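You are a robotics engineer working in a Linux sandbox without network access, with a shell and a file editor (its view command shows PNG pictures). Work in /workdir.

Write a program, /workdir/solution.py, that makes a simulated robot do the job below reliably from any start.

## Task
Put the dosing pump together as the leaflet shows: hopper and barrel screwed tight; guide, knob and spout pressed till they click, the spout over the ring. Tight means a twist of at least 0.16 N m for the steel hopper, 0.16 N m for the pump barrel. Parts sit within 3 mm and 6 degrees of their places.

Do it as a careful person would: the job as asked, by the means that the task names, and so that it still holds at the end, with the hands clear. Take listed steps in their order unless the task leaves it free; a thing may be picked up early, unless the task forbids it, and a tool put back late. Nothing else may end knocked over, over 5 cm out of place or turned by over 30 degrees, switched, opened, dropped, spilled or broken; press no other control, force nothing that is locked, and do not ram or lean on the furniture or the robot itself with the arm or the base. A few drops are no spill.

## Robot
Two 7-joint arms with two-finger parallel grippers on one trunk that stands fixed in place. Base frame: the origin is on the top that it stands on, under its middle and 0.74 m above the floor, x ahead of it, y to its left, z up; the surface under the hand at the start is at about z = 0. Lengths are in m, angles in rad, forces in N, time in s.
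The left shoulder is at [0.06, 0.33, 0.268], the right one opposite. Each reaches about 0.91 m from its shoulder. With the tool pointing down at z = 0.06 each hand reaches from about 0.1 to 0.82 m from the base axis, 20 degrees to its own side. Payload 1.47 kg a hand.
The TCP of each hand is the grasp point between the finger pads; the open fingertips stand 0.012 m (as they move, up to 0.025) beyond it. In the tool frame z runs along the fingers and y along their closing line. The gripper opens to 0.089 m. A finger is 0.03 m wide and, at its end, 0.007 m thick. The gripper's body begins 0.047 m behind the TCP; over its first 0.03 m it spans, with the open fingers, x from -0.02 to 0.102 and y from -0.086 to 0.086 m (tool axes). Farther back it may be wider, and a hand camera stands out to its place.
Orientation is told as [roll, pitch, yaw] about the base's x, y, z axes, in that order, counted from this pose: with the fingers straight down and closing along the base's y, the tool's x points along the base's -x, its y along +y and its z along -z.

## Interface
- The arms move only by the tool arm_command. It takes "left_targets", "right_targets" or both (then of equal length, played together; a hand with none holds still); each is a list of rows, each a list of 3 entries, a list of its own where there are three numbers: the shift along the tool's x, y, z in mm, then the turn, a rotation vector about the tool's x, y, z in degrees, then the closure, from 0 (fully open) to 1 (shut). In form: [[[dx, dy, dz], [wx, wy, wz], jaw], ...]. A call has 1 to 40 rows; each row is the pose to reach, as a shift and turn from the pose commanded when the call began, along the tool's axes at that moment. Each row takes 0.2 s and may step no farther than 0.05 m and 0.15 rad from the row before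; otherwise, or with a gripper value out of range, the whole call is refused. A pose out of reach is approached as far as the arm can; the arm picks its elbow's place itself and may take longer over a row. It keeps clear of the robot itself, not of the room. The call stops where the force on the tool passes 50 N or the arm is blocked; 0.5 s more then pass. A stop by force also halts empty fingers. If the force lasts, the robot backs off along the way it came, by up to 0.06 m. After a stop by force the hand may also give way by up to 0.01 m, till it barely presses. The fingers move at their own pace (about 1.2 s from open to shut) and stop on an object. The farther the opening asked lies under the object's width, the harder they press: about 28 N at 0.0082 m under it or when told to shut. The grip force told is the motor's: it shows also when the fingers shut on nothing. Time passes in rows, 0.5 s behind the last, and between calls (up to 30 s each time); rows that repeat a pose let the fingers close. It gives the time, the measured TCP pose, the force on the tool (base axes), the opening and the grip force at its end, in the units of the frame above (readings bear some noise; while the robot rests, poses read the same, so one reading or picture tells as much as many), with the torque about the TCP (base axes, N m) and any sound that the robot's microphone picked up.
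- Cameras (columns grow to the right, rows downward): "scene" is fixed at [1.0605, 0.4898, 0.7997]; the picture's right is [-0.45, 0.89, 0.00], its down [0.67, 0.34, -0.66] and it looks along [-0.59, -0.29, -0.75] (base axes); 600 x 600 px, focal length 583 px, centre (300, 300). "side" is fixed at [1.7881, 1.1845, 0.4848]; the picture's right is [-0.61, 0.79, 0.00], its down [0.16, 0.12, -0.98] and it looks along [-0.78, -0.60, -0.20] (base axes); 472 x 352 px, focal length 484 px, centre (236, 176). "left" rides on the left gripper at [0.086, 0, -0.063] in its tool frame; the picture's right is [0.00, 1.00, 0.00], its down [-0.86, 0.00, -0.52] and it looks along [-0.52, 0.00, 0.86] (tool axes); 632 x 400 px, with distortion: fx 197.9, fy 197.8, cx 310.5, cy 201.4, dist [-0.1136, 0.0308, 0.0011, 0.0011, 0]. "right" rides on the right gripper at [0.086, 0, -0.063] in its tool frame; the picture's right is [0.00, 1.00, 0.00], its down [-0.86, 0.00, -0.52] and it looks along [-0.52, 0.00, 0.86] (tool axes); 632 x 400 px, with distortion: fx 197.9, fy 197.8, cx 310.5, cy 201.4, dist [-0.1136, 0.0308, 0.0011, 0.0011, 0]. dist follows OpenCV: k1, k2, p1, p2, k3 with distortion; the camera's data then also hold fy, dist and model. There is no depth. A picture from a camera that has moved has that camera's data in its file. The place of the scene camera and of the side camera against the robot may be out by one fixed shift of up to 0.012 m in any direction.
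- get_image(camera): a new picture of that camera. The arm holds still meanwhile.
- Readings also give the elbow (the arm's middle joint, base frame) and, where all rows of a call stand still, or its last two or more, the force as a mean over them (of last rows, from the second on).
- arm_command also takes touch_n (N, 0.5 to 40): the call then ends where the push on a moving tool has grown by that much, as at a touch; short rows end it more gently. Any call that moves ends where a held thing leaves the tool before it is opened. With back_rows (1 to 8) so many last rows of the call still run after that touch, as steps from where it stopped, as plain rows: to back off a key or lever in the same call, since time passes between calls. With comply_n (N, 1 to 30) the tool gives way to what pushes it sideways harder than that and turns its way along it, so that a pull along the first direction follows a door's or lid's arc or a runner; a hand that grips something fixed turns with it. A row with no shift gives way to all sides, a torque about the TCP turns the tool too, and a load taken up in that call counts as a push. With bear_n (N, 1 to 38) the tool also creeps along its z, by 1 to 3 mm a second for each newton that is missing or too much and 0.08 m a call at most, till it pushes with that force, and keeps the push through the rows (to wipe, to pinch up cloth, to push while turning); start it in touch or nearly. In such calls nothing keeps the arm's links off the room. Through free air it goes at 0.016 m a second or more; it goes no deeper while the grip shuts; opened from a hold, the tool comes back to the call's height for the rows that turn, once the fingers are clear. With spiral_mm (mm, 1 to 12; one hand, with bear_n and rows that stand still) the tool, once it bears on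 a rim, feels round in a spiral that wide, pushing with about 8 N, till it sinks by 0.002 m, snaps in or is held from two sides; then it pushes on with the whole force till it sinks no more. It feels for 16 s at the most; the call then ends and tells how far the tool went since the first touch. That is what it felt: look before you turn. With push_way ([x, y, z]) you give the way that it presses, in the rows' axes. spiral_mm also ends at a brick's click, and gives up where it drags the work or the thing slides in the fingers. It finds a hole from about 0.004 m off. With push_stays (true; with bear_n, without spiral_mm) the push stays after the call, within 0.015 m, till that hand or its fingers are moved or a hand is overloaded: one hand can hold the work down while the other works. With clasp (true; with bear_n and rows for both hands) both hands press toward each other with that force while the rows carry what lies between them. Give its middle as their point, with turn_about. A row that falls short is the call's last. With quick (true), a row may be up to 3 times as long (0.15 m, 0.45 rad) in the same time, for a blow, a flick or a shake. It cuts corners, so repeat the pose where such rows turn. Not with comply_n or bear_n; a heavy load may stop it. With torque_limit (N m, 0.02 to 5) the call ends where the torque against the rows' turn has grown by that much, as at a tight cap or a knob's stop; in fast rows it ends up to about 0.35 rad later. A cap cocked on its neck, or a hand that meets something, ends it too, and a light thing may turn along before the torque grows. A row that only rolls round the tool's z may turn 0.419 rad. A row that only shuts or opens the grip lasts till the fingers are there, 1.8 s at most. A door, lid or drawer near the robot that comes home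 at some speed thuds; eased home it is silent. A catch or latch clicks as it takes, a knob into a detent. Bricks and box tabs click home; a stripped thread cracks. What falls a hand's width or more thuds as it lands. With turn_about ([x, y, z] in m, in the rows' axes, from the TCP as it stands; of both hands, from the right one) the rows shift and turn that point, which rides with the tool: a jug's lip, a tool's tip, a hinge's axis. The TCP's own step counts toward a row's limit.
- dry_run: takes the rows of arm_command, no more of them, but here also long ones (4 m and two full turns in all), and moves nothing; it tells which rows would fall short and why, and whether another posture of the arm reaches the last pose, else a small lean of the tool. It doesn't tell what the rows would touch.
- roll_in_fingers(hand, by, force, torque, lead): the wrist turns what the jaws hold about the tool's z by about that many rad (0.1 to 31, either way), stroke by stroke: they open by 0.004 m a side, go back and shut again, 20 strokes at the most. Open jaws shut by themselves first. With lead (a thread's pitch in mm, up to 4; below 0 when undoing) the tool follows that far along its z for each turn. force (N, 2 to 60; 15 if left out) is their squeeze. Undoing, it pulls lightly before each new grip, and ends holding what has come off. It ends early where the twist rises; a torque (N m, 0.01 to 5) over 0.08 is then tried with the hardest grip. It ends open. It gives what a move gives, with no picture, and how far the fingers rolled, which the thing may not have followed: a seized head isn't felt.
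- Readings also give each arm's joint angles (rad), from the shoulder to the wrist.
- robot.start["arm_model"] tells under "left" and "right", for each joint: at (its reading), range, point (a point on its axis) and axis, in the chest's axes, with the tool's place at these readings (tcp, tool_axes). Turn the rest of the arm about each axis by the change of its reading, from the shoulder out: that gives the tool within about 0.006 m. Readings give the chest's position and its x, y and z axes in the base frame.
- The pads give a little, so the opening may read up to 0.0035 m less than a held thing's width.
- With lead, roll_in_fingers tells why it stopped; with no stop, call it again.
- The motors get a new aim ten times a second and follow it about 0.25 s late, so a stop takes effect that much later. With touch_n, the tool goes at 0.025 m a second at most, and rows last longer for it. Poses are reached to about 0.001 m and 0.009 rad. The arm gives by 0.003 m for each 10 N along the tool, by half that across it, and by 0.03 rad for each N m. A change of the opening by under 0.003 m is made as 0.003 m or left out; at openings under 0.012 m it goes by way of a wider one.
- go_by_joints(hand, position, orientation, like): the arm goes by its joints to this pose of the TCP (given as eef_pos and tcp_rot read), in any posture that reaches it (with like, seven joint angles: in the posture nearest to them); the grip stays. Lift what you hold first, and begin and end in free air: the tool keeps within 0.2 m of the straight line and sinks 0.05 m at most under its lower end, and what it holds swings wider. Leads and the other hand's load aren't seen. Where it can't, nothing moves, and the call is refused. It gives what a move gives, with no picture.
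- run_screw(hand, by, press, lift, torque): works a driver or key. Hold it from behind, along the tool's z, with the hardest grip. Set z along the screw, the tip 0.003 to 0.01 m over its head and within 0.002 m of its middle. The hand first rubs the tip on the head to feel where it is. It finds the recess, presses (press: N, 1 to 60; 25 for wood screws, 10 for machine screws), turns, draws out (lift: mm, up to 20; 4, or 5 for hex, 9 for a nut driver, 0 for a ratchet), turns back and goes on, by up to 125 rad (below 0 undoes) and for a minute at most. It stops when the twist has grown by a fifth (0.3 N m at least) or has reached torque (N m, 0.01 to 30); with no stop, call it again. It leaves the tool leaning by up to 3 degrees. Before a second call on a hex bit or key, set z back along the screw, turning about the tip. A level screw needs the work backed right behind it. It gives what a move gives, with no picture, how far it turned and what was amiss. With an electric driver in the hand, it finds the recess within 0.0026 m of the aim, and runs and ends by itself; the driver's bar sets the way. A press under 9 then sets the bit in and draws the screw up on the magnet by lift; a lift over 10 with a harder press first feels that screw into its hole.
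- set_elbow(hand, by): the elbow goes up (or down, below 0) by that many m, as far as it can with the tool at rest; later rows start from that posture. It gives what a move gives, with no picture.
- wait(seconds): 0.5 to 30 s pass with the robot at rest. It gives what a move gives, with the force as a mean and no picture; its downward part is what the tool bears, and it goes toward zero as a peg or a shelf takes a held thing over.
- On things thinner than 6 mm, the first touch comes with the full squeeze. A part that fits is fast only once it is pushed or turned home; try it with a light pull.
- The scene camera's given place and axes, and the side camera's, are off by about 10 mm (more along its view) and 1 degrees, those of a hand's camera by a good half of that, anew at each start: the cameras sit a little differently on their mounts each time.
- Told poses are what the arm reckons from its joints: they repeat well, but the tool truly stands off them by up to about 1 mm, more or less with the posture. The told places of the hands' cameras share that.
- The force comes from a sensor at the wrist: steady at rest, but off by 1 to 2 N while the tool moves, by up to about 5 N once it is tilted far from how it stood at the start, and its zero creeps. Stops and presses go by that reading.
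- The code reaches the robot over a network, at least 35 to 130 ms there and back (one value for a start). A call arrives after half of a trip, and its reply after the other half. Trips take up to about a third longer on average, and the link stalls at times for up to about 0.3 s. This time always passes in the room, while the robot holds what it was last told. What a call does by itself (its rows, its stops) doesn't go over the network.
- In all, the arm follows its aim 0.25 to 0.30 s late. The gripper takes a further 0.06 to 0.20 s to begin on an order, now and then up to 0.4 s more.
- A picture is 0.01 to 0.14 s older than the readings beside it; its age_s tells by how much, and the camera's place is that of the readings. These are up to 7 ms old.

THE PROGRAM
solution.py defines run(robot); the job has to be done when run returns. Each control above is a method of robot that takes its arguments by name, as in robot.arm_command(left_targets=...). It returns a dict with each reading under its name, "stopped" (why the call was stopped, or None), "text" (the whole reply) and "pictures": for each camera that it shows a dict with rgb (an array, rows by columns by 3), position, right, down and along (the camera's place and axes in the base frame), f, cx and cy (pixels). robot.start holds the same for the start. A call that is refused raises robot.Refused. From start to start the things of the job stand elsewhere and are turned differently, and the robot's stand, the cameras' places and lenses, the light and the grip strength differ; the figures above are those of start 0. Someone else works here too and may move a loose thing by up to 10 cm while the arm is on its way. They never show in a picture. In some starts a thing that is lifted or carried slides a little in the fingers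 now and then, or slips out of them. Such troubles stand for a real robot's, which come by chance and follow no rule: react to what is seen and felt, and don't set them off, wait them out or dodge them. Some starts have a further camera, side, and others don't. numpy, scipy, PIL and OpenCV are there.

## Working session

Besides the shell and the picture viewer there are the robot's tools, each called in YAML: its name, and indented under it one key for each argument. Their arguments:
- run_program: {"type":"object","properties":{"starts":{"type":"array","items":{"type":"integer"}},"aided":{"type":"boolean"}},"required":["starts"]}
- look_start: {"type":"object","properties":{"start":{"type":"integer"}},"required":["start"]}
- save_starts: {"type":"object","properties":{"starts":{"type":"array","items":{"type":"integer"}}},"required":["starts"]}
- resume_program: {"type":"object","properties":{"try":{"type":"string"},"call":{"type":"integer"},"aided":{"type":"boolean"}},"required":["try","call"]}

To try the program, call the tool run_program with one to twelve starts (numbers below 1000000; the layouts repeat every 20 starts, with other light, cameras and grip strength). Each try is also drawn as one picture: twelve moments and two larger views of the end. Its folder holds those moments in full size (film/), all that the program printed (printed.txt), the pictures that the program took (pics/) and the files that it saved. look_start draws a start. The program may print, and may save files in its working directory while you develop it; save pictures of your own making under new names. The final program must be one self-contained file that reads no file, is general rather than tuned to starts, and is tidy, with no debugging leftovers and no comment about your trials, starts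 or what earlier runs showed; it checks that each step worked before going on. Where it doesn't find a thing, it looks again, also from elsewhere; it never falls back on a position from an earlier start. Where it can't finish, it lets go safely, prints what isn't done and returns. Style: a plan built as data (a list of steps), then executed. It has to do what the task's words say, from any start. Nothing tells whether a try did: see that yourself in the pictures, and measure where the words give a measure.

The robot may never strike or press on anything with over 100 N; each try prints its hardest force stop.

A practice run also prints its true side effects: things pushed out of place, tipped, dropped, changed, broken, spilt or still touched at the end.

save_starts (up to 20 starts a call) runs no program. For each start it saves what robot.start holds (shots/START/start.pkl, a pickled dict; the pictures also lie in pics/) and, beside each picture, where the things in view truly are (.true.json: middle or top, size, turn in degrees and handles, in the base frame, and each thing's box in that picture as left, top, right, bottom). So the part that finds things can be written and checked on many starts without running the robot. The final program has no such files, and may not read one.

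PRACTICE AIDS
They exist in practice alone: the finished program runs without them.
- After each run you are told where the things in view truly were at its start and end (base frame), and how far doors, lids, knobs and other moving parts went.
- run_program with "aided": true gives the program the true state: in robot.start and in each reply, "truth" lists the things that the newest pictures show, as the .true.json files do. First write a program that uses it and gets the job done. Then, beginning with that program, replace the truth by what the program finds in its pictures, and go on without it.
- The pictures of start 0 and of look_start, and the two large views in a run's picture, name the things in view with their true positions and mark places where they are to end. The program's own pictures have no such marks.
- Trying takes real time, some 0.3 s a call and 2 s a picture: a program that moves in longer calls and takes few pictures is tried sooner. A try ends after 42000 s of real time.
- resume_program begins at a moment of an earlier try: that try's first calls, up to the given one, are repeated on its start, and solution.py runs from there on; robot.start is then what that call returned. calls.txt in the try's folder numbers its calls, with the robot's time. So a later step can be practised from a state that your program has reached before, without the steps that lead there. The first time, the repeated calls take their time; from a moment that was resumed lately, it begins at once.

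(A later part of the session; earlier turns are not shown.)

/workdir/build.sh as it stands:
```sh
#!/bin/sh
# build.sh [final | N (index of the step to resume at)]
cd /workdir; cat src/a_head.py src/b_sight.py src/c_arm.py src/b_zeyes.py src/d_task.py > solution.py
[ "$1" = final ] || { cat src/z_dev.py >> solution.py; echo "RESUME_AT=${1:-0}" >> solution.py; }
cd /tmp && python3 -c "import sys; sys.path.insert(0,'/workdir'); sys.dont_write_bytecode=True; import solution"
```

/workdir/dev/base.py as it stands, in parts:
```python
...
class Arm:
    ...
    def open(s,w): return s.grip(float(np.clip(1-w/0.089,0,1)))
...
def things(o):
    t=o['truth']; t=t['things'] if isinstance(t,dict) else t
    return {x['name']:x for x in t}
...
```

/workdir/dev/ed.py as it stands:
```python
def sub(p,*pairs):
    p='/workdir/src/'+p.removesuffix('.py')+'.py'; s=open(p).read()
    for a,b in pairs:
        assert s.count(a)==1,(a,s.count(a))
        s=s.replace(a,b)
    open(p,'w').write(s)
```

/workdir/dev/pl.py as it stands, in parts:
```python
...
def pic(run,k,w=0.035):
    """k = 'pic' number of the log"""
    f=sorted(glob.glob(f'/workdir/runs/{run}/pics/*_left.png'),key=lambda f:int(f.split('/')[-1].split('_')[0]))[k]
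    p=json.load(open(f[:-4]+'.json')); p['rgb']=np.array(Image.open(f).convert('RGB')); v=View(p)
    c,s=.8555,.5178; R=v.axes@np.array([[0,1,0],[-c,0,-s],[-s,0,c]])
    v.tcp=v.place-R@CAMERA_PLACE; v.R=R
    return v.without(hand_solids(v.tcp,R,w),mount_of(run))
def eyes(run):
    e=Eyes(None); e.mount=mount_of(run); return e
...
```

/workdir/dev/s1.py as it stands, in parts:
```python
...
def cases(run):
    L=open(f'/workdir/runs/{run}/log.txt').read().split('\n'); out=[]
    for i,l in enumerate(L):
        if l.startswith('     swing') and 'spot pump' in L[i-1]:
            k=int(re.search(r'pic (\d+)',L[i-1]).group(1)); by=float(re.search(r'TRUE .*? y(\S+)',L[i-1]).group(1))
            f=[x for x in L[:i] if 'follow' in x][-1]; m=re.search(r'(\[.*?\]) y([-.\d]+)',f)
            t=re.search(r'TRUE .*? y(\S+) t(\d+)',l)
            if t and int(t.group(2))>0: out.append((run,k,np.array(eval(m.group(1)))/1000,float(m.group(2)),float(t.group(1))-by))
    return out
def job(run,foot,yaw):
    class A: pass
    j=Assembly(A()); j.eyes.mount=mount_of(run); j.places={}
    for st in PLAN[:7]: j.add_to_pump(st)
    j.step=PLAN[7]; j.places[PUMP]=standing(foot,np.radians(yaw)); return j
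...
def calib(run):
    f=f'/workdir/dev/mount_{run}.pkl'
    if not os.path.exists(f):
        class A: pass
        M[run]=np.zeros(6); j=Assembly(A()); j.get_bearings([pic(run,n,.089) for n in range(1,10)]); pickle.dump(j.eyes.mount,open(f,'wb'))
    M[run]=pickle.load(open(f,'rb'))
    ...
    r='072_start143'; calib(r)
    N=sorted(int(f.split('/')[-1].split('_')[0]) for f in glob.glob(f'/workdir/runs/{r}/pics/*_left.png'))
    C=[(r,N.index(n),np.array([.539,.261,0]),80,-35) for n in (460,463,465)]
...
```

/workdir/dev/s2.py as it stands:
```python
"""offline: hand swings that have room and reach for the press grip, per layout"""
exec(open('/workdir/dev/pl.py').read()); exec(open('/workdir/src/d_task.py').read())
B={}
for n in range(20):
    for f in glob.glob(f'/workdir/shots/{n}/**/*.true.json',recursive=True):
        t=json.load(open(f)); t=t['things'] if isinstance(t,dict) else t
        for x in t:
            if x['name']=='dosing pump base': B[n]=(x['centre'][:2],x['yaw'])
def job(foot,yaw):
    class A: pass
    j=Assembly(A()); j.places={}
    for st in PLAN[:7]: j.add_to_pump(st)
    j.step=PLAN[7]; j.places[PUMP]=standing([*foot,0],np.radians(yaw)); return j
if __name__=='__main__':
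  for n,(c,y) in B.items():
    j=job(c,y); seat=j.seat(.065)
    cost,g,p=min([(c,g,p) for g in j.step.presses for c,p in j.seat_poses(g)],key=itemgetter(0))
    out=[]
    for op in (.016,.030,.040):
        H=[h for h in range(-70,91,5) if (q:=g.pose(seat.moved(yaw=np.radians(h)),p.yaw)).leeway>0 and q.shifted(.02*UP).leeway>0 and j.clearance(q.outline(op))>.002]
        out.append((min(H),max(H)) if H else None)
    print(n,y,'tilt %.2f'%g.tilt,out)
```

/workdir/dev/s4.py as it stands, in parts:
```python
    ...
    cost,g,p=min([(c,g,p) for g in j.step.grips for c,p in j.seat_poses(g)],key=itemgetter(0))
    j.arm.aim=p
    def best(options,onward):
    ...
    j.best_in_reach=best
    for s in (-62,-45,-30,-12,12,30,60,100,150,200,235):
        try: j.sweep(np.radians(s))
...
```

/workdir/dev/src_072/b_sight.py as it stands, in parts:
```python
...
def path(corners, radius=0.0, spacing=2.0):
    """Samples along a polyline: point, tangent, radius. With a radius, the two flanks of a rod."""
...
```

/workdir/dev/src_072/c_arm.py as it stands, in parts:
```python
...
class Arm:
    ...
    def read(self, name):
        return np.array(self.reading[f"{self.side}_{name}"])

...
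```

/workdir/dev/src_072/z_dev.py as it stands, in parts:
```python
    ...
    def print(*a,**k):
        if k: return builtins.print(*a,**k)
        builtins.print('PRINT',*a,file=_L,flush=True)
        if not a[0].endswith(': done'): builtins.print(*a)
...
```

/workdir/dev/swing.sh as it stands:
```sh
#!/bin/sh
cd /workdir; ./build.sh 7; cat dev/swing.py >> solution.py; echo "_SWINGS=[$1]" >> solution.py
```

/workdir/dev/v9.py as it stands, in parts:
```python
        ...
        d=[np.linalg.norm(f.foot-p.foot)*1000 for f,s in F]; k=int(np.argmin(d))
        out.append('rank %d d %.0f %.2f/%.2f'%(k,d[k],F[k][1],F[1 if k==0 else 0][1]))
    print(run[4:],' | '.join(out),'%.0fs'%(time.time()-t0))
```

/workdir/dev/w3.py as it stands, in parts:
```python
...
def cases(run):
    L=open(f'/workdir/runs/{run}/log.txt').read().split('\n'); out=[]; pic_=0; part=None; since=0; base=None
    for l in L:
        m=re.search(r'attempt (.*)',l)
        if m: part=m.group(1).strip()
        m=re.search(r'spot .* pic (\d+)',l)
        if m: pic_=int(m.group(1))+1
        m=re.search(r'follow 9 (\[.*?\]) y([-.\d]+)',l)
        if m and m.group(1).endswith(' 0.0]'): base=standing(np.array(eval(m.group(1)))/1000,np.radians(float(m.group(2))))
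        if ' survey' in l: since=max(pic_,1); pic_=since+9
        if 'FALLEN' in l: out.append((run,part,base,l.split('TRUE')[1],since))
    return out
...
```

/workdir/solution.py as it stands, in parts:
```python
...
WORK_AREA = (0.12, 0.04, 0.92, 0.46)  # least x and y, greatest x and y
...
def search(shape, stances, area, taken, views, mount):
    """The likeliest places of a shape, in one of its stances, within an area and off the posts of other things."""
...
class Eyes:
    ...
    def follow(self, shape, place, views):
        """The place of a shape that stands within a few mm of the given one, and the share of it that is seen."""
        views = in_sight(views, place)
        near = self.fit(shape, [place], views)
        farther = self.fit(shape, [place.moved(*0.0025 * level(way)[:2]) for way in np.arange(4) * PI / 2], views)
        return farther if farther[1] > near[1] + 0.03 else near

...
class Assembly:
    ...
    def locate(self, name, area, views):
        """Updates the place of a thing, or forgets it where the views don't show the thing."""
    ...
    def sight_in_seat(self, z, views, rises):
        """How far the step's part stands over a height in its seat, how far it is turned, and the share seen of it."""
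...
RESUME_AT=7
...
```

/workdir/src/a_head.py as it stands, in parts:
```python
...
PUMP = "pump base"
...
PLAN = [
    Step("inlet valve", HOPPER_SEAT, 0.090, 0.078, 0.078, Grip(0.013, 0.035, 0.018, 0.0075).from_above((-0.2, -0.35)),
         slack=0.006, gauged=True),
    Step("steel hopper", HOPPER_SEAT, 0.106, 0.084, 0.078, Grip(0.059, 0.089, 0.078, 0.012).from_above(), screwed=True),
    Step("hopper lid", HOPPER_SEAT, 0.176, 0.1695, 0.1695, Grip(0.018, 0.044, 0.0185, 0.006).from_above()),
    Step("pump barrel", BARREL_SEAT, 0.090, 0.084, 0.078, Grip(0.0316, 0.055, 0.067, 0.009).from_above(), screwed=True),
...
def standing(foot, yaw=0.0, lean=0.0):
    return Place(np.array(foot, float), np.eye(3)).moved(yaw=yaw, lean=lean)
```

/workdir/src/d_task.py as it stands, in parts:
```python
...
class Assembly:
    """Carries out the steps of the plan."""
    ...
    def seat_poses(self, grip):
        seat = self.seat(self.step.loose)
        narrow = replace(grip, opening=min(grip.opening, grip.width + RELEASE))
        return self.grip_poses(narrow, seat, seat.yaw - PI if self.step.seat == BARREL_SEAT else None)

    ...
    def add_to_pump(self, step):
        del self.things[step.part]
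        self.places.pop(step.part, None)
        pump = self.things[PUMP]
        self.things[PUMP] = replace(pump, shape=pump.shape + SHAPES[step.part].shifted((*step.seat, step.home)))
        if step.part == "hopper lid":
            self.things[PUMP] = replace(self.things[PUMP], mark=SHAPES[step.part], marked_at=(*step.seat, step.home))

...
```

```bash
cd /workdir && sed -n '/ lower/,$p' runs/074_start143/log.txt | grep -v "follow\|spot\|inspect" | cut -c1-190
```

```text
#43 lower 
   #45 t755 touch_=3 p [519.9, 334.2, 115.4] rot [-0.01, 0.54, 2.66] F [1.3, 0.4, 1.2] Tz -0.05 w18.7 q6 0.75 foot [530.1, 329.2, 70.1]  
   #46 t757 touch_=3 p [519.9, 334.4, 110.0] rot [-0.01, 0.54, 2.66] F [0.7, 1.1, 2.0] Tz -0.07 w18.7 q6 0.74 foot [530.0, 329.5, 64.7] w 5 (left hand): the force on the too 
    DOWN filling spout [530.0, 329.5, 64.7] seat [530.0, 328.9, 65.0] TRUE [554.0, 324.0] y79.0 t2 z[65.0, 120.0] [-1.59, -1.55, 0.74]
     swing -1.1 share 0.38 TRUE [554.0, 324.0] y78.0 t2 z[64.0, 120.0]
IMPOSED 20.0 True [-0.5, -0.3, -0.3]
     swing 13.7 share 0.36 TRUE [554.0, 331.0] y93.0 t3 z[63.0, 121.0]
    SWEPT from 14 [0.01, -0.55, 3.1] [2.48, -1.0, -1.99, 1.27, -0.68, 1.92, 0.4]
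     swing 4.0 share 0.30 TRUE [554.0, 327.0] y84.0 t2 z[63.0, 120.0]
     swing 3.9 share 0.27 TRUE [554.0, 327.0] y84.0 t2 z[63.0, 120.0]
IMPOSED 50.0 True [-0.6, -0.2, 0.1]
     swing 57.5 share 0.26 TRUE [547.0, 346.0] y137.0 t3 z[63.0, 120.0]
   #78 t817 touch_=4 p [561.6, 336.5, 135.0] rot [0.0, -0.55, 3.1] F [-0.3, 0.1, -0.1] Tz 0.01 w0.0 q6 1.84   
    SWEPT from 58 [0.0, -0.55, 3.1] [2.49, -0.95, -2.06, 1.29, -0.62, 1.88, 0.37]
     swing 6.4 share 0.36 TRUE [554.0, 328.0] y86.0 t3 z[63.0, 120.0]
     swing 6.5 share 0.35 TRUE [554.0, 328.0] y86.0 t3 z[63.0, 120.0]
   #88 t836 touch_=4 p [547.5, 353.8, 135.2] rot [0.01, -0.55, 3.1] F [-0.4, 0.0, 0.1] Tz 0.00 w0.0 q6 1.80   
IMPOSED 100.0 True [-0.4, 0.0, 0.1]
     swing 105.9 share 0.35 TRUE [529.0, 353.0] y-175.0 t3 z[63.0, 120.0]
    elbow -0.07 [0.11, 0.55, 0.47] [1.56, -0.9, -1.16, 2.13, -0.8, 1.5, 0.62]
   #97 t853 touch_=4 p [554.2, 336.9, 133.7] rot [-0.0, 0.55, 2.98] F [1.4, 0.4, 2.0] Tz -0.05 w0.0 q6 0.83   
    SWEPT from 106 [-0.0, 0.55, 2.98] [1.5, -1.1, -1.47, 2.42, -1.58, 0.85, 0.78]
     swing 4.8 share 0.33 TRUE [554.0, 327.0] y84.0 t3 z[63.0, 120.0]
     swing 4.8 share 0.33 TRUE [554.0, 327.0] y84.0 t3 z[63.0, 120.0]
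IMPOSED 150.0 True [-0.4, -0.2, 0.2]
     swing 153.9 share 0.26 TRUE [512.0, 343.0] y-126.0 t3 z[63.0, 120.0]
    SWEPT from 154 [0.0, -0.55, -2.15] [2.03, -0.97, -1.84, 1.64, -0.43, 1.46, 1.25]
     swing -11.5 share 0.35 TRUE [553.0, 321.0] y69.0 t3 z[63.0, 121.0]
     swing -11.4 share 0.33 TRUE [553.0, 321.0] y69.0 t3 z[63.0, 121.0]
   #124 t906 touch_=4 p [556.3, 333.3, 152.5] rot [0.0, 0.55, -2.15] F [0.8, -1.3, 2.1] Tz 0.11 w0.0 q6 0.93  w 3 (left hand): the force on the too 
IMPOSED -35.0 False [0.8, -1.3, 2.1]
#125 press 
     swing -11.6 share 0.31 TRUE [553.0, 321.0] y69.0 t3 z[63.0, 121.0]
    elbow -0.07 [0.16, 0.54, 0.45] [1.82, -0.94, -1.24, 2.03, -0.87, 1.55, 1.79]
    FOLLOW -12 hand -12 opening 16
   #136 t926 touch_=4 p [517.4, 331.0, 126.6] rot [0.0, 0.58, 2.96] F [1.3, 0.2, 2.5] Tz -0.03 w6.4 q6 1.17  w 3 (left hand): the force on the too 
   #137 t928 bear_n=10 comply=2 p [517.6, 331.3, 126.2] rot [0.0, 0.59, 2.96] F [0.6, 0.6, 10.6] Tz -0.03 w6.4 q6 1.16   
   #138 t930 bear_n=18 comply=2 p [517.3, 331.4, 124.1] rot [0.0, 0.61, 2.96] F [-2.3, 2.7, 17.2] Tz 0.01 w6.4 q6 1.13   ['heard: snap']
   #139 t931 touch_=2 p [516.0, 332.0, 124.1] rot [-0.0, 0.6, 2.96] F [-2.0, 2.4, 2.8] Tz 0.04 w6.4 q6 1.13  w 3 (left hand): the force on the too 
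     swing 1.3 share 0.32 TRUE [553.0, 325.0] y80.0 t0 z[64.0, 118.0]
PRINT filling spout: done
#144 withdraw 
end calls 145 t 939.0 cpu 118
```

```bash
cd /workdir && cat > dev/s5.py <<'E'
"""offline: best seat grips per layout and step -> file"""
exec(open('/workdir/dev/s2.py').read().split("if __name__")[0])
for n,(c,y) in B.items():
    class A: pass
    j=Assembly(A()); j.places={}; j.places[PUMP]=standing([*c,0],np.radians(y))
    for st in PLAN:
        j.step=st
        for G in (st.grips,st.presses):
            for g in G:
                P=j.seat_poses(g)
                print(n,st.part,'%.2f'%g.tilt,g.facing and '%.2f'%g.facing,g.width,P and '%.2f %.2f'%(P[0][0],P[0][1].yaw))
        j.add_to_pump(st)
E
python3 dev/s5.py > /tmp/before.txt; python3 - <<'E'
import sys; sys.path.insert(0,'/workdir/dev'); sys.dont_write_bytecode=True
from ed import sub
sub('c_arm',("""        points = [(sx * x, sy * y, z) for x, y, z in corners for sx in (-1, 0, 1) for sy in (-1, 1)]
""","""        points = [(sx * x, sy * y, z) for x, y, z in corners for sx in (-1, 0, 1)
                  for sy in ((-1, 1) if z > -0.07 else (-1, -0.5, 0, 0.5, 1))]
"""))
E
python3 dev/s5.py > /tmp/after.txt; wc -l /tmp/before.txt; diff /tmp/before.txt /tmp/after.txt | head -40; sed -i 's/for s in (-62,-45,-30,-12,12,30,60,100,150,200,235):/for s in (12,30,60,100,150,200,235):/; s/    j.arm.aim=p$/    j.arm.aim=replace(p,yaw=p.yaw+float(sys.argv[1]))/' dev/s4.py; for d in 0 1.5 -1.5 3; do python3 dev/s4.py $d | cut -d' ' -f3- | tr ' ' '\n' | awk -F/ -v d=$d '{i=(NR-1)%7; if($1=="-")n[i]++; else if(!(i in m)||$2<m[i])m[i]=$2} END{printf "%s:",d; for(i=0;i<7;i++)printf " none=%d minroom=%s |",n[i],m[i]; print ""}'; done
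```

```text
1140 /tmp/before.txt
0: none=0 minroom=10 | none=0 minroom=7 | none=0 minroom=7 | none=0 minroom=10 | none=0 minroom=0 | none=12 minroom=0 | none=19 minroom= |
1.5: none=0 minroom=20 | none=0 minroom=20 | none=0 minroom=20 | none=0 minroom=20 | none=0 minroom=5 | none=12 minroom=0 | none=19 minroom= |
-1.5: none=0 minroom=18 | none=0 minroom=15 | none=0 minroom=3 | none=0 minroom=1 | none=0 minroom=0 | none=12 minroom=0 | none=19 minroom= |
3: none=0 minroom=7 | none=0 minroom=7 | none=0 minroom=7 | none=0 minroom=7 | none=0 minroom=3 | none=12 minroom=0 | none=19 minroom= |
```

```bash
cd /workdir; dev/swing.sh "40,-40"; for d in runs/058_start9[1-4] runs/071_start1{16,17,18,19}; do python3 - $d <<'E'
import sys
L=[l.split()[-1] for l in open(sys.argv[1]+'/calls.txt') if l[0].isdigit()]; N=[l.split()[0] for l in open(sys.argv[1]+'/calls.txt') if l[0].isdigit()]
I=[i for i in range(len(L)-6) if L[i:i+6]==['dry_run','arm_command','set_elbow','get_image','arm_command','get_image']]
print(sys.argv[1],[N[i-1] for i in I],N[-1])
E
done
```

```text
runs/058_start91 ['19', '54', '127', '152', '227', '254', '318', '355'] 404
runs/058_start92 ['19', '72', '142', '162', '243', '271', '308', '356'] 407
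runs/058_start93 ['19', '41', '117', '145', '220', '249', '282', '320'] 378
runs/058_start94 ['19', '53', '119', '152', '226', '252', '291', '301', '335'] 382
runs/071_start116 ['20', '48', '120', '143', '220', '296', '367'] 458
runs/071_start117 ['20', '74', '141', '163', '248', '323', '364'] 520
runs/071_start118 ['20', '46', '115', '140', '291', '327'] 377
runs/071_start119 ['20', '65', '134', '158', '188', '269', '337', '377'] 426
```

resume_program:
  try: "072_start143"
  call: 377
  aided: true

```text
start 143: the program ran to its end; ended at 863 s after 113 calls; force stops 0; side effects: none; picture: runs/075_start143/film.png
truly, at the start (base frame, m): dosing pump base middle [0.539, 0.261, 0.045], turned 80.0 degrees; inlet valve middle [0.732, 0.305, 0.018], turned 168.0 degrees; pump piston middle [0.325, 0.17, 0.056], turned 180.0 degrees; hopper lid middle [0.807, 0.274, 0.018], turned 168.0 degrees; steel hopper middle [0.78, 0.172, 0.053], turned 168.0 degrees; pump barrel middle [0.245, 0.17, 0.042], turned 180.0 degrees; rod guide middle [0.327, 0.235, 0.012], turned 180.0 degrees; piston knob middle [0.327, 0.302, 0.016], turned 180.0 degrees; filling spout middle [0.25, 0.298, 0.052], turned 180.0 degrees; dosing pump leaflet middle [0.616, -0.08, 0.133], turned 170.0 degrees; washed pump tray middle [0.285, 0.23, 0.02], turned 180.0 degrees
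truly, at the end (base frame, m): dosing pump base middle [0.539, 0.261, 0.045], turned 80.0 degrees; pump piston middle [0.521, 0.272, 0.13], turned -68.0 degrees; hopper lid middle [0.508, 0.203, 0.183], turned 157.0 degrees; steel hopper middle [0.508, 0.203, 0.127], turned 173.0 degrees; pump barrel middle [0.521, 0.272, 0.116], turned -48.0 degrees; rod guide middle [0.521, 0.272, 0.152], turned -46.0 degrees; piston knob middle [0.521, 0.272, 0.186], turned -94.0 degrees; filling spout middle [0.553, 0.325, 0.091], turned 80.0 degrees; washed pump tray middle [0.285, 0.23, 0.02], turned -180.0 degrees; washed hopper tray middle [0.762, 0.232, 0.006], turned 168.0 degrees
```

resume_program:
  try: "072_start141"
  call: 314
  aided: true

```text
start 141: the program ran to its end; ended at 886 s after 165 calls; force stops 0; side effects: none; picture: runs/076_start141/film.png
truly, at the start (base frame, m): dosing pump base middle [0.491, 0.206, 0.045], turned -104.0 degrees; inlet valve middle [0.713, 0.304, 0.018], turned 170.0 degrees; pump piston middle [0.325, 0.17, 0.056], turned 180.0 degrees; hopper lid middle [0.789, 0.276, 0.018], turned 170.0 degrees; steel hopper middle [0.766, 0.173, 0.053], turned 170.0 degrees; pump barrel middle [0.245, 0.17, 0.042], turned 180.0 degrees; rod guide middle [0.327, 0.235, 0.012], turned 180.0 degrees; piston knob middle [0.327, 0.302, 0.016], turned 180.0 degrees; filling spout middle [0.25, 0.298, 0.052], turned 180.0 degrees; dosing pump leaflet middle [0.525, -0.097, 0.133], turned 171.0 degrees; washed pump tray middle [0.285, 0.23, 0.02], turned 180.0 degrees
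truly, at the end (base frame, m): dosing pump base middle [0.491, 0.206, 0.045], turned -104.0 degrees; inlet valve middle [0.525, 0.261, 0.092], turned 162.0 degrees; pump piston middle [0.508, 0.193, 0.13], turned 107.0 degrees; hopper lid middle [0.525, 0.261, 0.183], turned 163.0 degrees; steel hopper middle [0.525, 0.261, 0.127], turned -175.0 degrees; pump barrel middle [0.508, 0.193, 0.116], turned 128.0 degrees; rod guide middle [0.508, 0.193, 0.152], turned 129.0 degrees; piston knob middle [0.508, 0.193, 0.186], turned 83.0 degrees; filling spout middle [0.472, 0.143, 0.091], turned -104.0 degrees; dosing pump leaflet middle [0.525, -0.097, 0.133], turned 171.0 degrees; washed pump tray middle [0.285, 0.23, 0.02], turned -180.0 degrees; washed hopper tray middle [0.746, 0.233, 0.006], turned 170.0 degrees
```

```bash
cd /workdir && cat > dev/sw.sh <<'E'
#!/bin/sh
for r in "$@"; do for d in /workdir/runs/${r}_*; do echo $d; sed -n '/DOWN fill/,$p' $d/log.txt | grep -v "follow \|spot\|inspect\|bear_n=1[08] [^h]*$" | cut -c1-170; done; done
E
chmod +x dev/sw.sh; dev/sw.sh 075 076
```

```text
/workdir/runs/075_start143
    DOWN filling spout [530.4, 329.9, 65.0] seat [530.3, 328.9, 65.0] TRUE [554.0, 325.0] y79.0 t2 z[64.0, 120.0] [-1.6, -1.52, 0.72]
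     swing 3.7 share 0.30 TRUE [554.0, 327.0] y83.0 t3 z[63.0, 120.0]
IMPOSED 40.0 True [-0.5, -0.2, 0.3]
     swing 44.3 share 0.27 TRUE [550.0, 343.0] y126.0 t3 z[63.0, 120.0]
    SWEPT from 44 [-0.0, -0.55, 3.1] [2.49, -0.98, -2.01, 1.27, -0.67, 1.91, 0.4]
     swing 2.3 share 0.29 TRUE [554.0, 326.0] y83.0 t3 z[63.0, 120.0]
     swing 1.9 share 0.27 TRUE [554.0, 326.0] y83.0 t3 z[63.0, 120.0]
IMPOSED -40.0 True [-0.3, -0.1, 0.0]
#93 press 
     swing -53.0 share 0.30 TRUE [542.0, 308.0] y27.0 t3 z[63.0, 120.0]
    elbow -0.05 [0.11, 0.55, 0.46] [1.59, -0.94, -1.16, 2.12, -0.84, 1.54, 0.65]
    FOLLOW -53 hand -53 opening 16
   #104 t850 touch_=4 p [517.4, 330.7, 126.0] rot [0.0, 0.59, 2.96] F [1.7, 0.5, 3.0] Tz -0.02 w6.4 q6 0.87  w 4 (left hand): the force on the too 
   #106 t853 bear_n=18 comply=2 p [517.2, 331.7, 124.0] rot [0.0, 0.61, 2.97] F [-1.9, 1.8, 17.6] Tz -0.07 w6.4 q6 0.85   ['heard: snap']
   #107 t854 touch_=2 p [517.2, 331.7, 124.1] rot [0.0, 0.6, 2.97] F [4.0, 0.9, 1.9] Tz -0.05 w6.4 q6 0.85  w 2 (left hand): the force on the too 
     swing 0.9 share 0.29 TRUE [553.0, 325.0] y80.0 t0 z[64.0, 118.0]
PRINT filling spout: done
#112 withdraw 
end calls 113 t 862.7 cpu 104
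/workdir/runs/076_start141
    DOWN filling spout [493.1, 137.1, 65.1] seat [494.3, 137.4, 65.0] TRUE [471.0, 142.0] y-103.0 t3 z[63.0, 121.0] [-0.18, 0.1, 1.57]
     swing 2.9 share 0.45 TRUE [471.0, 142.0] y-101.0 t2 z[63.0, 120.0]
    elbow -0.10 [0.2, 0.51, 0.46] [2.01, -0.92, -1.17, 2.12, -0.82, 1.52, 0.7]
IMPOSED 40.0 True [0.2, 1.1, -0.5]
     swing 41.3 share 0.50 TRUE [473.0, 126.0] y-62.0 t3 z[63.0, 120.0]
    elbow -0.02 [0.2, 0.5, 0.46] [2.04, -0.9, -1.18, 2.11, -0.82, 1.51, 0.93]
    SWEPT from 41 [0.0, 0.55, 2.96] [1.86, -0.83, -1.32, 2.56, -1.56, 0.88, 1.38]
     swing 4.6 share 0.44 TRUE [471.0, 141.0] y-99.0 t3 z[63.0, 120.0]
     swing 4.5 share 0.45 TRUE [471.0, 141.0] y-99.0 t3 z[63.0, 120.0]
    elbow -0.02 [0.2, 0.5, 0.46] [2.04, -0.91, -1.18, 2.11, -0.82, 1.51, 0.93]
IMPOSED -40.0 True [-0.2, 0.7, -0.4]
#146 press 
     swing -47.9 share 0.51 TRUE [483.0, 158.0] y-153.0 t3 z[63.0, 120.0]
    FOLLOW -48 hand -30 opening 20
   #156 t872 touch_=4 p [507.4, 133.6, 126.4] rot [0.0, -0.58, 2.89] F [-0.8, 0.1, 0.5] Tz 0.02 w6.5 q6 1.87  w 3 (left hand): the force on the too 
   #158 t876 bear_n=18 comply=2 p [508.4, 133.3, 123.7] rot [-0.0, -0.62, 2.9] F [0.2, 0.5, 17.1] Tz 0.00 w6.5 q6 1.91   ['heard: snap']
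   #159 t877 touch_=2 p [508.4, 133.3, 123.7] rot [-0.0, -0.61, 2.9] F [1.5, -2.3, 0.2] Tz 0.05 w6.5 q6 1.91  w 2 (left hand): the force on the too 
     swing 0.2 share 0.45 TRUE [472.0, 143.0] y-104.0 t0 z[64.0, 118.0]
PRINT filling spout: done
#164 withdraw 
end calls 165 t 885.7 cpu 64
```

```bash
cd /workdir; dev/swing.sh "70,-35"
```

```text
(no output)
```

resume_program:
  try: "058_start91"
  call: 355
  aided: true

```text
start 91: the program ran to its end; ended at 965 s after 214 calls; force stops 0; side effects: none; picture: runs/077_start91/film.png
truly, at the start (base frame, m): dosing pump base middle [0.549, 0.169, 0.045], turned -69.0 degrees; inlet valve middle [0.718, 0.289, 0.018], turned -176.0 degrees; pump piston middle [0.33, 0.164, 0.056], turned -175.0 degrees; hopper lid middle [0.799, 0.279, 0.018], turned -176.0 degrees; steel hopper middle [0.8, 0.174, 0.053], turned -176.0 degrees; pump barrel middle [0.25, 0.157, 0.042], turned -175.0 degrees; rod guide middle [0.326, 0.229, 0.012], turned -175.0 degrees; piston knob middle [0.32, 0.296, 0.016], turned -175.0 degrees; filling spout middle [0.244, 0.286, 0.052], turned -175.0 degrees; dosing pump leaflet middle [0.583, -0.084, 0.133], turned 176.0 degrees
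truly, at the end (base frame, m): dosing pump base middle [0.549, 0.169, 0.045], turned -69.0 degrees; inlet valve middle [0.545, 0.234, 0.092], turned 35.0 degrees; pump piston middle [0.571, 0.169, 0.13], turned 150.0 degrees; hopper lid middle [0.545, 0.235, 0.183], turned 179.0 degrees; steel hopper middle [0.545, 0.234, 0.127], turned -167.0 degrees; pump barrel middle [0.57, 0.169, 0.116], turned 165.0 degrees; rod guide middle [0.57, 0.169, 0.152], turned 159.0 degrees; piston knob middle [0.571, 0.169, 0.186], turned 124.0 degrees; filling spout middle [0.57, 0.107, 0.091], turned -69.0 degrees; dosing pump leaflet middle [0.583, -0.084, 0.133], turned 176.0 degrees; washed hopper tray middle [0.767, 0.227, 0.006], turned -176.0 degrees; washed pump tray middle [0.285, 0.22, 0.02], turned -175.0 degrees
```

resume_program:
  try: "072_start146"
  call: 342
  aided: true

```text
start 146: the program ran to its end; ended at 835 s after 89 calls; force stops 0; side effects: none; picture: runs/078_start146/film.png
truly, at the start (base frame, m): dosing pump base middle [0.561, 0.224, 0.045], turned -102.0 degrees; inlet valve middle [0.694, 0.313, 0.018], turned -179.0 degrees; pump piston middle [0.334, 0.162, 0.056], turned -172.0 degrees; hopper lid middle [0.774, 0.3, 0.018], turned -179.0 degrees; steel hopper middle [0.771, 0.195, 0.053], turned -179.0 degrees; pump barrel middle [0.254, 0.151, 0.042], turned -172.0 degrees; rod guide middle [0.327, 0.227, 0.012], turned -172.0 degrees; piston knob middle [0.317, 0.293, 0.016], turned -172.0 degrees; filling spout middle [0.241, 0.278, 0.052], turned -172.0 degrees; dosing pump leaflet middle [0.464, -0.112, 0.133], turned -176.0 degrees; washed pump tray middle [0.286, 0.216, 0.02], turned -172.0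 degrees
truly, at the end (base frame, m): dosing pump base middle [0.561, 0.224, 0.045], turned -103.0 degrees; inlet valve middle [0.595, 0.28, 0.092], turned -176.0 degrees; pump piston middle [0.58, 0.212, 0.13], turned 117.0 degrees; hopper lid middle [0.595, 0.279, 0.183], turned -177.0 degrees; steel hopper middle [0.594, 0.28, 0.127], turned -157.0 degrees; pump barrel middle [0.579, 0.212, 0.116], turned 136.0 degrees; rod guide middle [0.579, 0.212, 0.152], turned 129.0 degrees; piston knob middle [0.58, 0.212, 0.186], turned 95.0 degrees; filling spout middle [0.545, 0.16, 0.091], turned -103.0 degrees; dosing pump leaflet middle [0.464, -0.112, 0.133], turned -176.0 degrees; washed pump tray middle [0.285, 0.216, 0.02], turned -172.0 degrees; washed hopper tray middle [0.74, 0.249, 0.006], turned -179.0 degrees
```

resume_program:
  try: "072_start140"
  call: 348
  aided: true

```text
start 140: the program ran to its end; ended at 821 s after 92 calls; force stops 0; side effects: none; picture: runs/079_start140/film.png
truly, at the start (base frame, m): dosing pump base middle [0.517, 0.175, 0.045], turned 13.0 degrees; inlet valve middle [0.754, 0.334, 0.018], turned 174.0 degrees; pump piston middle [0.325, 0.17, 0.056], turned 180.0 degrees; hopper lid middle [0.832, 0.311, 0.018], turned 174.0 degrees; steel hopper middle [0.816, 0.207, 0.053], turned 174.0 degrees; pump barrel middle [0.245, 0.17, 0.042], turned 180.0 degrees; rod guide middle [0.327, 0.235, 0.012], turned 180.0 degrees; piston knob middle [0.327, 0.302, 0.016], turned 180.0 degrees; filling spout middle [0.25, 0.298, 0.052], turned 180.0 degrees; dosing pump leaflet middle [0.645, -0.049, 0.133], turned 170.0 degrees; washed pump tray middle [0.285, 0.23, 0.02], turned 180.0 degrees
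truly, at the end (base frame, m): dosing pump base middle [0.516, 0.175, 0.045], turned 13.0 degrees; inlet valve middle [0.452, 0.18, 0.092], turned 151.0 degrees; pump piston middle [0.52, 0.196, 0.13], turned -135.0 degrees; hopper lid middle [0.451, 0.179, 0.183], turned 163.0 degrees; steel hopper middle [0.451, 0.18, 0.127], turned 171.0 degrees; pump barrel middle [0.519, 0.196, 0.116], turned -117.0 degrees; rod guide middle [0.519, 0.196, 0.152], turned -100.0 degrees; piston knob middle [0.52, 0.196, 0.186], turned -159.0 degrees; filling spout middle [0.581, 0.187, 0.091], turned 12.0 degrees; washed hopper tray middle [0.792, 0.265, 0.006], turned 174.0 degrees; dosing pump leaflet middle [0.645, -0.049, 0.133], turned 170.0 degrees; washed pump tray middle [0.285, 0.23, 0.02], turned -180.0 degrees
```

```bash
cd /workdir && dev/sw.sh 077 078 079
```

```text
/workdir/runs/077_start91
    DOWN filling spout [590.4, 114.5, 65.6] seat [591.7, 114.8, 65.0] TRUE [569.0, 107.0] y-70.0 t3 z[63.0, 120.0] [-0.19, 0.29, 1.67]
     swing -3.2 share 0.43 TRUE [569.0, 107.0] y-71.0 t2 z[63.0, 120.0]
   #173 t900 touch_=4 p [576.7, 87.7, 134.9] rot [0.0, 0.55, -2.53] F [0.2, -0.2, 0.9] Tz 0.04 w0.0 q6 0.70   
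IMPOSED 70.0 True [0.2, -0.2, 0.9]
     swing 82.2 share 0.38 TRUE [596.0, 92.0] y13.0 t3 z[63.0, 120.0]
   #181 t916 touch_=4 p [570.1, 92.4, 134.5] rot [0.0, 0.55, -2.53] F [0.6, -0.2, 0.4] Tz 0.05 w0.0 q6 0.68   
    SWEPT from 82 [0.0, 0.55, -2.53] [0.97, 0.3, -0.42, 2.02, -0.6, 0.72, 1.62]
     swing 2.9 share 0.34 TRUE [570.0, 105.0] y-65.0 t3 z[63.0, 120.0]
     swing 3.0 share 0.41 TRUE [570.0, 105.0] y-65.0 t3 z[63.0, 120.0]
IMPOSED -35.0 True [0.7, -0.5, 0.2]
#191 press 
     swing -47.8 share 0.48 TRUE [570.0, 125.0] y-116.0 t3 z[63.0, 120.0]
    FOLLOW -48 hand -6 opening 33
   #204 t951 touch_=4 p [604.6, 120.1, 127.1] rot [0.0, -0.58, -2.77] F [0.7, -0.1, 0.9] Tz -0.02 w6.4 q6 1.80  w 3 (left hand): the force on the too 
   #207 t956 bear_n=25 comply=2 p [606.1, 120.5, 123.6] rot [0.0, -0.63, -2.78] F [-0.3, 1.2, 23.8] Tz -0.07 w6.4 q6 1.89   ['heard: snap']
   #208 t957 touch_=2 p [606.1, 120.5, 123.6] rot [0.0, -0.63, -2.78] F [-0.3, -0.1, 1.0] Tz -0.03 w6.4 q6 1.89  w 2 (left hand): the force on the too 
     swing -1.6 share 0.40 TRUE [570.0, 107.0] y-69.0 t0 z[64.0, 118.0]
PRINT filling spout: done
#213 withdraw 
end calls 214 t 965.2 cpu 110
/workdir/runs/078_start146
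    DOWN filling spout [567.1, 155.7, 64.6] seat [566.2, 155.7, 65.0] TRUE [544.0, 160.0] y-103.0 t1 z[64.0, 120.0] [0.0, -0.07, 1.59]
     swing -4.8 share 0.50 TRUE [544.0, 162.0] y-108.0 t3 z[63.0, 120.0]
    elbow -0.10 [0.09, 0.16, 0.51] [1.72, 0.6, -1.7, 1.94, 0.62, 1.34, -0.68]
   #51 t770 touch_=4 p [538.3, 141.2, 134.2] rot [-0.0, 0.55, 3.04] F [-0.6, -0.3, 0.6] Tz 0.01 w0.0 q6 0.47   
IMPOSED 70.0 True [-0.6, -0.3, 0.6]
     swing 79.9 share 0.46 TRUE [557.0, 133.0] y-24.0 t3 z[63.0, 120.0]
    elbow -0.04 [0.09, 0.11, 0.46] [1.68, 0.88, -1.78, 1.9, 0.86, 1.52, -0.36]
   #60 t787 touch_=4 p [535.4, 148.6, 134.6] rot [0.0, 0.55, -3.11] F [-0.4, -0.2, 0.4] Tz 0.00 w0.0 q6 0.75   
    SWEPT from 80 [0.0, 0.55, -3.11] [1.97, 1.11, -1.62, 2.35, 1.44, 0.78, -0.43]
     swing 4.1 share 0.47 TRUE [544.0, 158.0] y-96.0 t3 z[63.0, 120.0]
     swing 4.1 share 0.46 TRUE [544.0, 158.0] y-96.0 t3 z[63.0, 120.0]
IMPOSED -35.0 True [-0.4, -0.3, 0.5]
#70 press 
     swing -39.4 share 0.45 TRUE [552.0, 173.0] y-141.0 t3 z[63.0, 120.0]
    FOLLOW -39 hand -39 opening 16
   #80 t822 touch_=4 p [579.5, 151.8, 126.7] rot [0.0, -0.58, 2.92] F [0.8, -0.1, 0.8] Tz 0.00 w6.5 q6 2.06  w 3 (left hand): the force on the too 
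   #82 t826 bear_n=18 comply=2 p [581.1, 151.8, 124.5] rot [-0.0, -0.6, 2.92] F [3.9, 0.5, 17.8] Tz -0.06 w6.5 q6 2.10   ['heard: snap']
   #83 t827 touch_=2 p [581.0, 151.7, 124.1] rot [-0.0, -0.6, 2.92] F [4.7, 0.4, 0.2] Tz -0.04 w6.5 q6 2.09  w 2 (left hand): the force on the too 
     swing -1.4 share 0.44 TRUE [545.0, 160.0] y-103.0 t0 z[64.0, 118.0]
PRINT filling spout: done
#88 withdraw 
end calls 89 t 834.9 cpu 87
/workdir/runs/079_start140
    DOWN filling spout [575.6, 209.5, 64.9] seat [575.6, 209.3, 65.0] TRUE [581.0, 187.0] y14.0 t1 z[64.0, 120.0] [-0.78, 1.03, 1.05]
     swing -1.4 share 0.62 TRUE [581.0, 187.0] y12.0 t3 z[63.0, 120.0]
   #54 t754 touch_=4 p [601.1, 190.5, 134.6] rot [0.0, -0.55, 2.06] F [-0.4, 0.2, -0.6] Tz 0.00 w0.0 q6 1.58   
IMPOSED 70.0 True [-0.4, 0.2, -0.6]
     swing 78.0 share 0.62 TRUE [599.0, 210.0] y91.0 t3 z[63.0, 120.0]
   #62 t770 touch_=4 p [595.6, 184.9, 134.4] rot [0.0, -0.55, 2.06] F [-0.2, 0.3, -0.5] Tz 0.02 w0.0 q6 1.58   
    SWEPT from 78 [0.0, -0.55, 2.06] [0.93, 0.91, -0.88, 1.22, 0.23, 1.62, -0.95]
     swing 3.4 share 0.56 TRUE [583.0, 187.0] y17.0 t3 z[63.0, 120.0]
     swing 3.5 share 0.58 TRUE [583.0, 187.0] y17.0 t3 z[63.0, 120.0]
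IMPOSED -35.0 True [-0.4, 0.3, -0.5]
#72 press 
     swing -44.1 share 0.65 TRUE [564.0, 189.0] y-30.0 t3 z[63.0, 120.0]
    FOLLOW -44 hand -44 opening 16
   #82 t806 touch_=4 p [572.4, 222.7, 127.3] rot [-0.0, 0.58, 1.81] F [0.0, -1.4, 0.8] Tz 0.06 w6.4 q6 0.98  w 3 (left hand): the force on the too 
   #85 t812 bear_n=25 comply=2 p [572.1, 224.3, 123.3] rot [-0.0, 0.65, 1.8] F [-4.4, 0.3, 24.3] Tz -0.06 w6.4 q6 1.03   ['heard: snap']
   #86 t813 touch_=2 p [572.1, 224.4, 123.3] rot [-0.0, 0.66, 1.8] F [0.4, -1.0, 0.3] Tz 0.01 w6.4 q6 1.03  w 2 (left hand): the force on the too 
     swing -0.7 share 0.53 TRUE [581.0, 187.0] y12.0 t0 z[64.0, 118.0]
PRINT filling spout: done
#91 withdraw 
end calls 92 t 820.9 cpu 57
```

```bash
cd /workdir && ./build.sh final && cat > dev/s6.py <<'E'
"""offline: sight_in_seat on survey views, with a swung spout and with an empty seat"""
exec(open('/workdir/dev/s1.py').read().split("if __name__")[0])
r='072_start143'; calib(r)
N=sorted(int(f.split('/')[-1].split('_')[0]) for f in glob.glob(f'/workdir/runs/{r}/pics/*_left.png')); k=N.index(469)
j=job(r,np.array([.539,.261,0]),80); V=[pic(r,n,.029) for n in range(k,k+9)]; j.locate(PUMP,WORK_AREA,V)
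_,s,q=j.sight_in_seat(.065,V,(0.,)); print('swung',r,'%.0f %.2f'%(np.degrees(s),q))
for r in '074_start143 076_start141 077_start91 078_start146 079_start140'.split():
    l=[x for x in open(f'/workdir/runs/{r}/log.txt') if 'follow 9' in x and ', 0.0] y' in x][0]; m=re.search(r'(\[.*?\]) y([-.\d]+)',l)
    n0=len(glob.glob(f'/workdir/runs/{r}/pics/000_left.png'))
    j=job(r,np.array(eval(m.group(1)))/1000,float(m.group(2))); V=[pic(r,n,.052) for n in range(n0,n0+9)]
    print('base share %.2f'%j.eyes.follow(j.things[PUMP].shape,j.places[PUMP],V)[1],end=' ')
    _,s,q=j.sight_in_seat(.065,V,(0.,)); print('empty',r,'%.0f %.2f'%(np.degrees(s),q))
E
OMP_NUM_THREADS=1 timeout 300 python3 dev/s6.py; diff dev/final_072.py solution.py; awk 'length>120' solution.py; python3 -m pyflakes solution.py 2>&1 | head
```

```text
swung 072_start143 -34 0.36
base share 0.53 empty 074_start143 13 0.08
base share 0.63 empty 076_start141 3 0.09
base share 0.62 empty 077_start91 11 0.10
base share 0.64 empty 078_start146 22 0.07
base share 0.63 empty 079_start140 -5 0.08
47a48,49
> TUBE_MIDDLE = np.array([0.0, -0.028, 0.048])  # of the spout, from its foot
> ASKEW = 0.17  # the most that the fingers turn the spout as they take it to press it
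135a138
> SWEEPS = [Grip(0.0, 0.0, 0.0, 0.004, side * 0.55, aside=side * 0.008) for side in (1, -1)]  # a corner of the fingertips
674c677,678
<         points = [(sx * x, sy * y, z) for x, y, z in corners for sx in (-1, 0, 1) for sy in (-1, 1)]
---
>         points = [(sx * x, sy * y, z) for x, y, z in corners for sx in (-1, 0, 1)
>                   for sy in ((-1, 1) if z > -0.07 else (-1, -0.5, 0, 0.5, 1))]
891,892c895,897
<         guesses = [place.moved(yaw=yaw) for yaw in np.arange(-0.3, 0.31, 0.1)]
<         found, share = self.fit(shape, guesses, views, (0.0005, 0.0005, 0.1))
---
>         near, farther = (self.fit(shape, [place.moved(yaw=yaw) for yaw in yaws], views, (0.0005, 0.0005, 0.1))
>                          for yaws in (np.arange(-0.3, 0.31, 0.1), np.arange(-1.1, 4.3, 0.1)))
>         found, share = farther if farther[1] > near[1] + 0.08 else near
1028,1030c1033
<         if PUMP in self.places:
<             shape, seat = self.seated_shape(self.step.loose), self.seat(self.step.loose)
<             self.seated = self.eyes.rise(shape, seat, in_sight(views, seat), (0.0,))[1] > SEEN
---
>         self.seated = PUMP in self.places and self.sight_in_seat(self.step.loose, views, (0.0,))[2] > SEEN
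1087,1089c1090,1097
<     def seated_shape(self, z):
<         """The step's part at a height in its seat, with the pump around it."""
<         return SHAPES[self.step.part].beside(self.things[PUMP].shape.shifted((*-np.array(self.step.seat), -z)))
---
>     def sight_in_seat(self, z, views, rises):
>         """How far the step's part stands over a height in its seat, how far it is turned, and the share seen of it."""
>         seat = self.seat(z)
>         shape = SHAPES[self.step.part].beside(self.things[PUMP].shape.shifted((*-np.array(self.step.seat), -z)))
>         if not self.step.is_round:
>             return 0.0, *self.eyes.swing(shape, seat, in_sight(views, seat))
>         rise, share = self.eyes.rise(shape, seat, in_sight(views, seat), rises)
>         return rise, 0.0, share
1428d1435
<         part = self.seated_shape(z)
1437,1442c1444
<             views = [view.without_glare()]
<             rise = swing = 0.0
<             if step.is_round:
<                 rise, share = self.eyes.rise(part, self.seat(z), views, np.arange(-0.006, 0.013, 0.002))
<             else:
<                 swing, share = self.eyes.swing(part, self.seat(z), views)
---
>             rise, swing, share = self.sight_in_seat(z, [view.without_glare()], np.arange(-0.006, 0.013, 0.002))
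1444,1445c1446,1447
<             is_aligned = abs(swing) < np.radians(5 if self.fixed else 20)
<             if is_seen and is_aligned and rise < min(0.003 + step.slack / 4, 0.006):
---
>             is_stuck_askew = self.fixed and abs(swing) > np.radians(5)
>             if is_seen and not is_stuck_askew and rise < min(0.003 + step.slack / 4, 0.006):
1488a1491,1525
>     def sweep(self, swing):
>         """Pushes the tube of a loose spout that has swung away from the barrel back over the ring."""
>         arm, seat = self.arm, self.seat(self.step.loose)
>         lag = 0.46  # of the fingertips behind the tube
>         arc = [standing(seat.moved(yaw=yaw).world(TUBE_MIDDLE)) for yaw in np.linspace(swing + 1.7 * lag, lag, 12)]
> 
>         def along_arc(grip, pose):
>             return [grip.pose(place, pose.yaw) for place in arc]
> 
>         options = [(cost, grip, pose) for grip in SWEEPS for cost, pose in self.grip_poses(grip, arc[0], arm.aim.yaw)
>                    if all(self.clearance(onward.outline(0.0)) > 0.002 for onward in along_arc(grip, pose))]
>         grip, pose = self.best_in_reach(options, along_arc)
>         arm.set_opening(0)
>         self.descend(pose.shifted(0.02 * UP))
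>         arm.must_go(*along_arc(grip, pose), stride=0.003, touch_n=4)
>         arm.must_go(arm.aim.shifted(0.02 * UP), stride=0.005)
> 
>     def align(self):
>         """Sees to it that the loose part is turned no farther than the hand can follow; tells how far it is."""
>         for _ in range(4):
>             swing = wrap(self.inspect(self.step.loose).yaw - self.seat(0.0).yaw - PI / 2) + PI / 2
>             if swing < ASKEW:
>                 return swing
>             self.sweep(swing)
>         raise Trouble("it does not stay over the ring")
> 
>     def follow_swing(self, grip, swing):
>         """The pose that turns after a swung part as far as there is room, and the opening that takes in the rest."""
>         for rest in np.linspace(0.0, swing, 9):
>             pose = grip.pose(self.seat(self.step.loose).moved(yaw=swing - rest), self.arm.aim.yaw)
>             opening = grip.opening + 0.03 * max(0.0, abs(rest) - ASKEW)
>             if self.step.is_round or (self.clearance(pose.outline(opening)) > 0.001 and pose.leeway > 0):
>                 return pose, opening
>         raise Trouble("there is no room to turn it")
> 
1492c1529
<         place = self.inspect(step.loose)
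---
>         swing = self.align()
1494,1495c1531,1532
<         pose = grip.pose(replace(place, foot=self.seat(step.loose).foot), arm.aim.yaw)
<         arm.set_opening(grip.opening)
---
>         pose, opening = self.follow_swing(grip, swing)
>         arm.set_opening(opening)
python3.13: No module named pyflakes
```

```bash
cd /workdir && rm -rf dev/src_080 && cp -r src dev/src_080 && cp solution.py dev/final_080.py && grep -c "_log\|RESUME_AT" solution.py; md5sum solution.py
```

```text
0
13186c96ceea7e8f370af7d1d6ef33f8  solution.py
```

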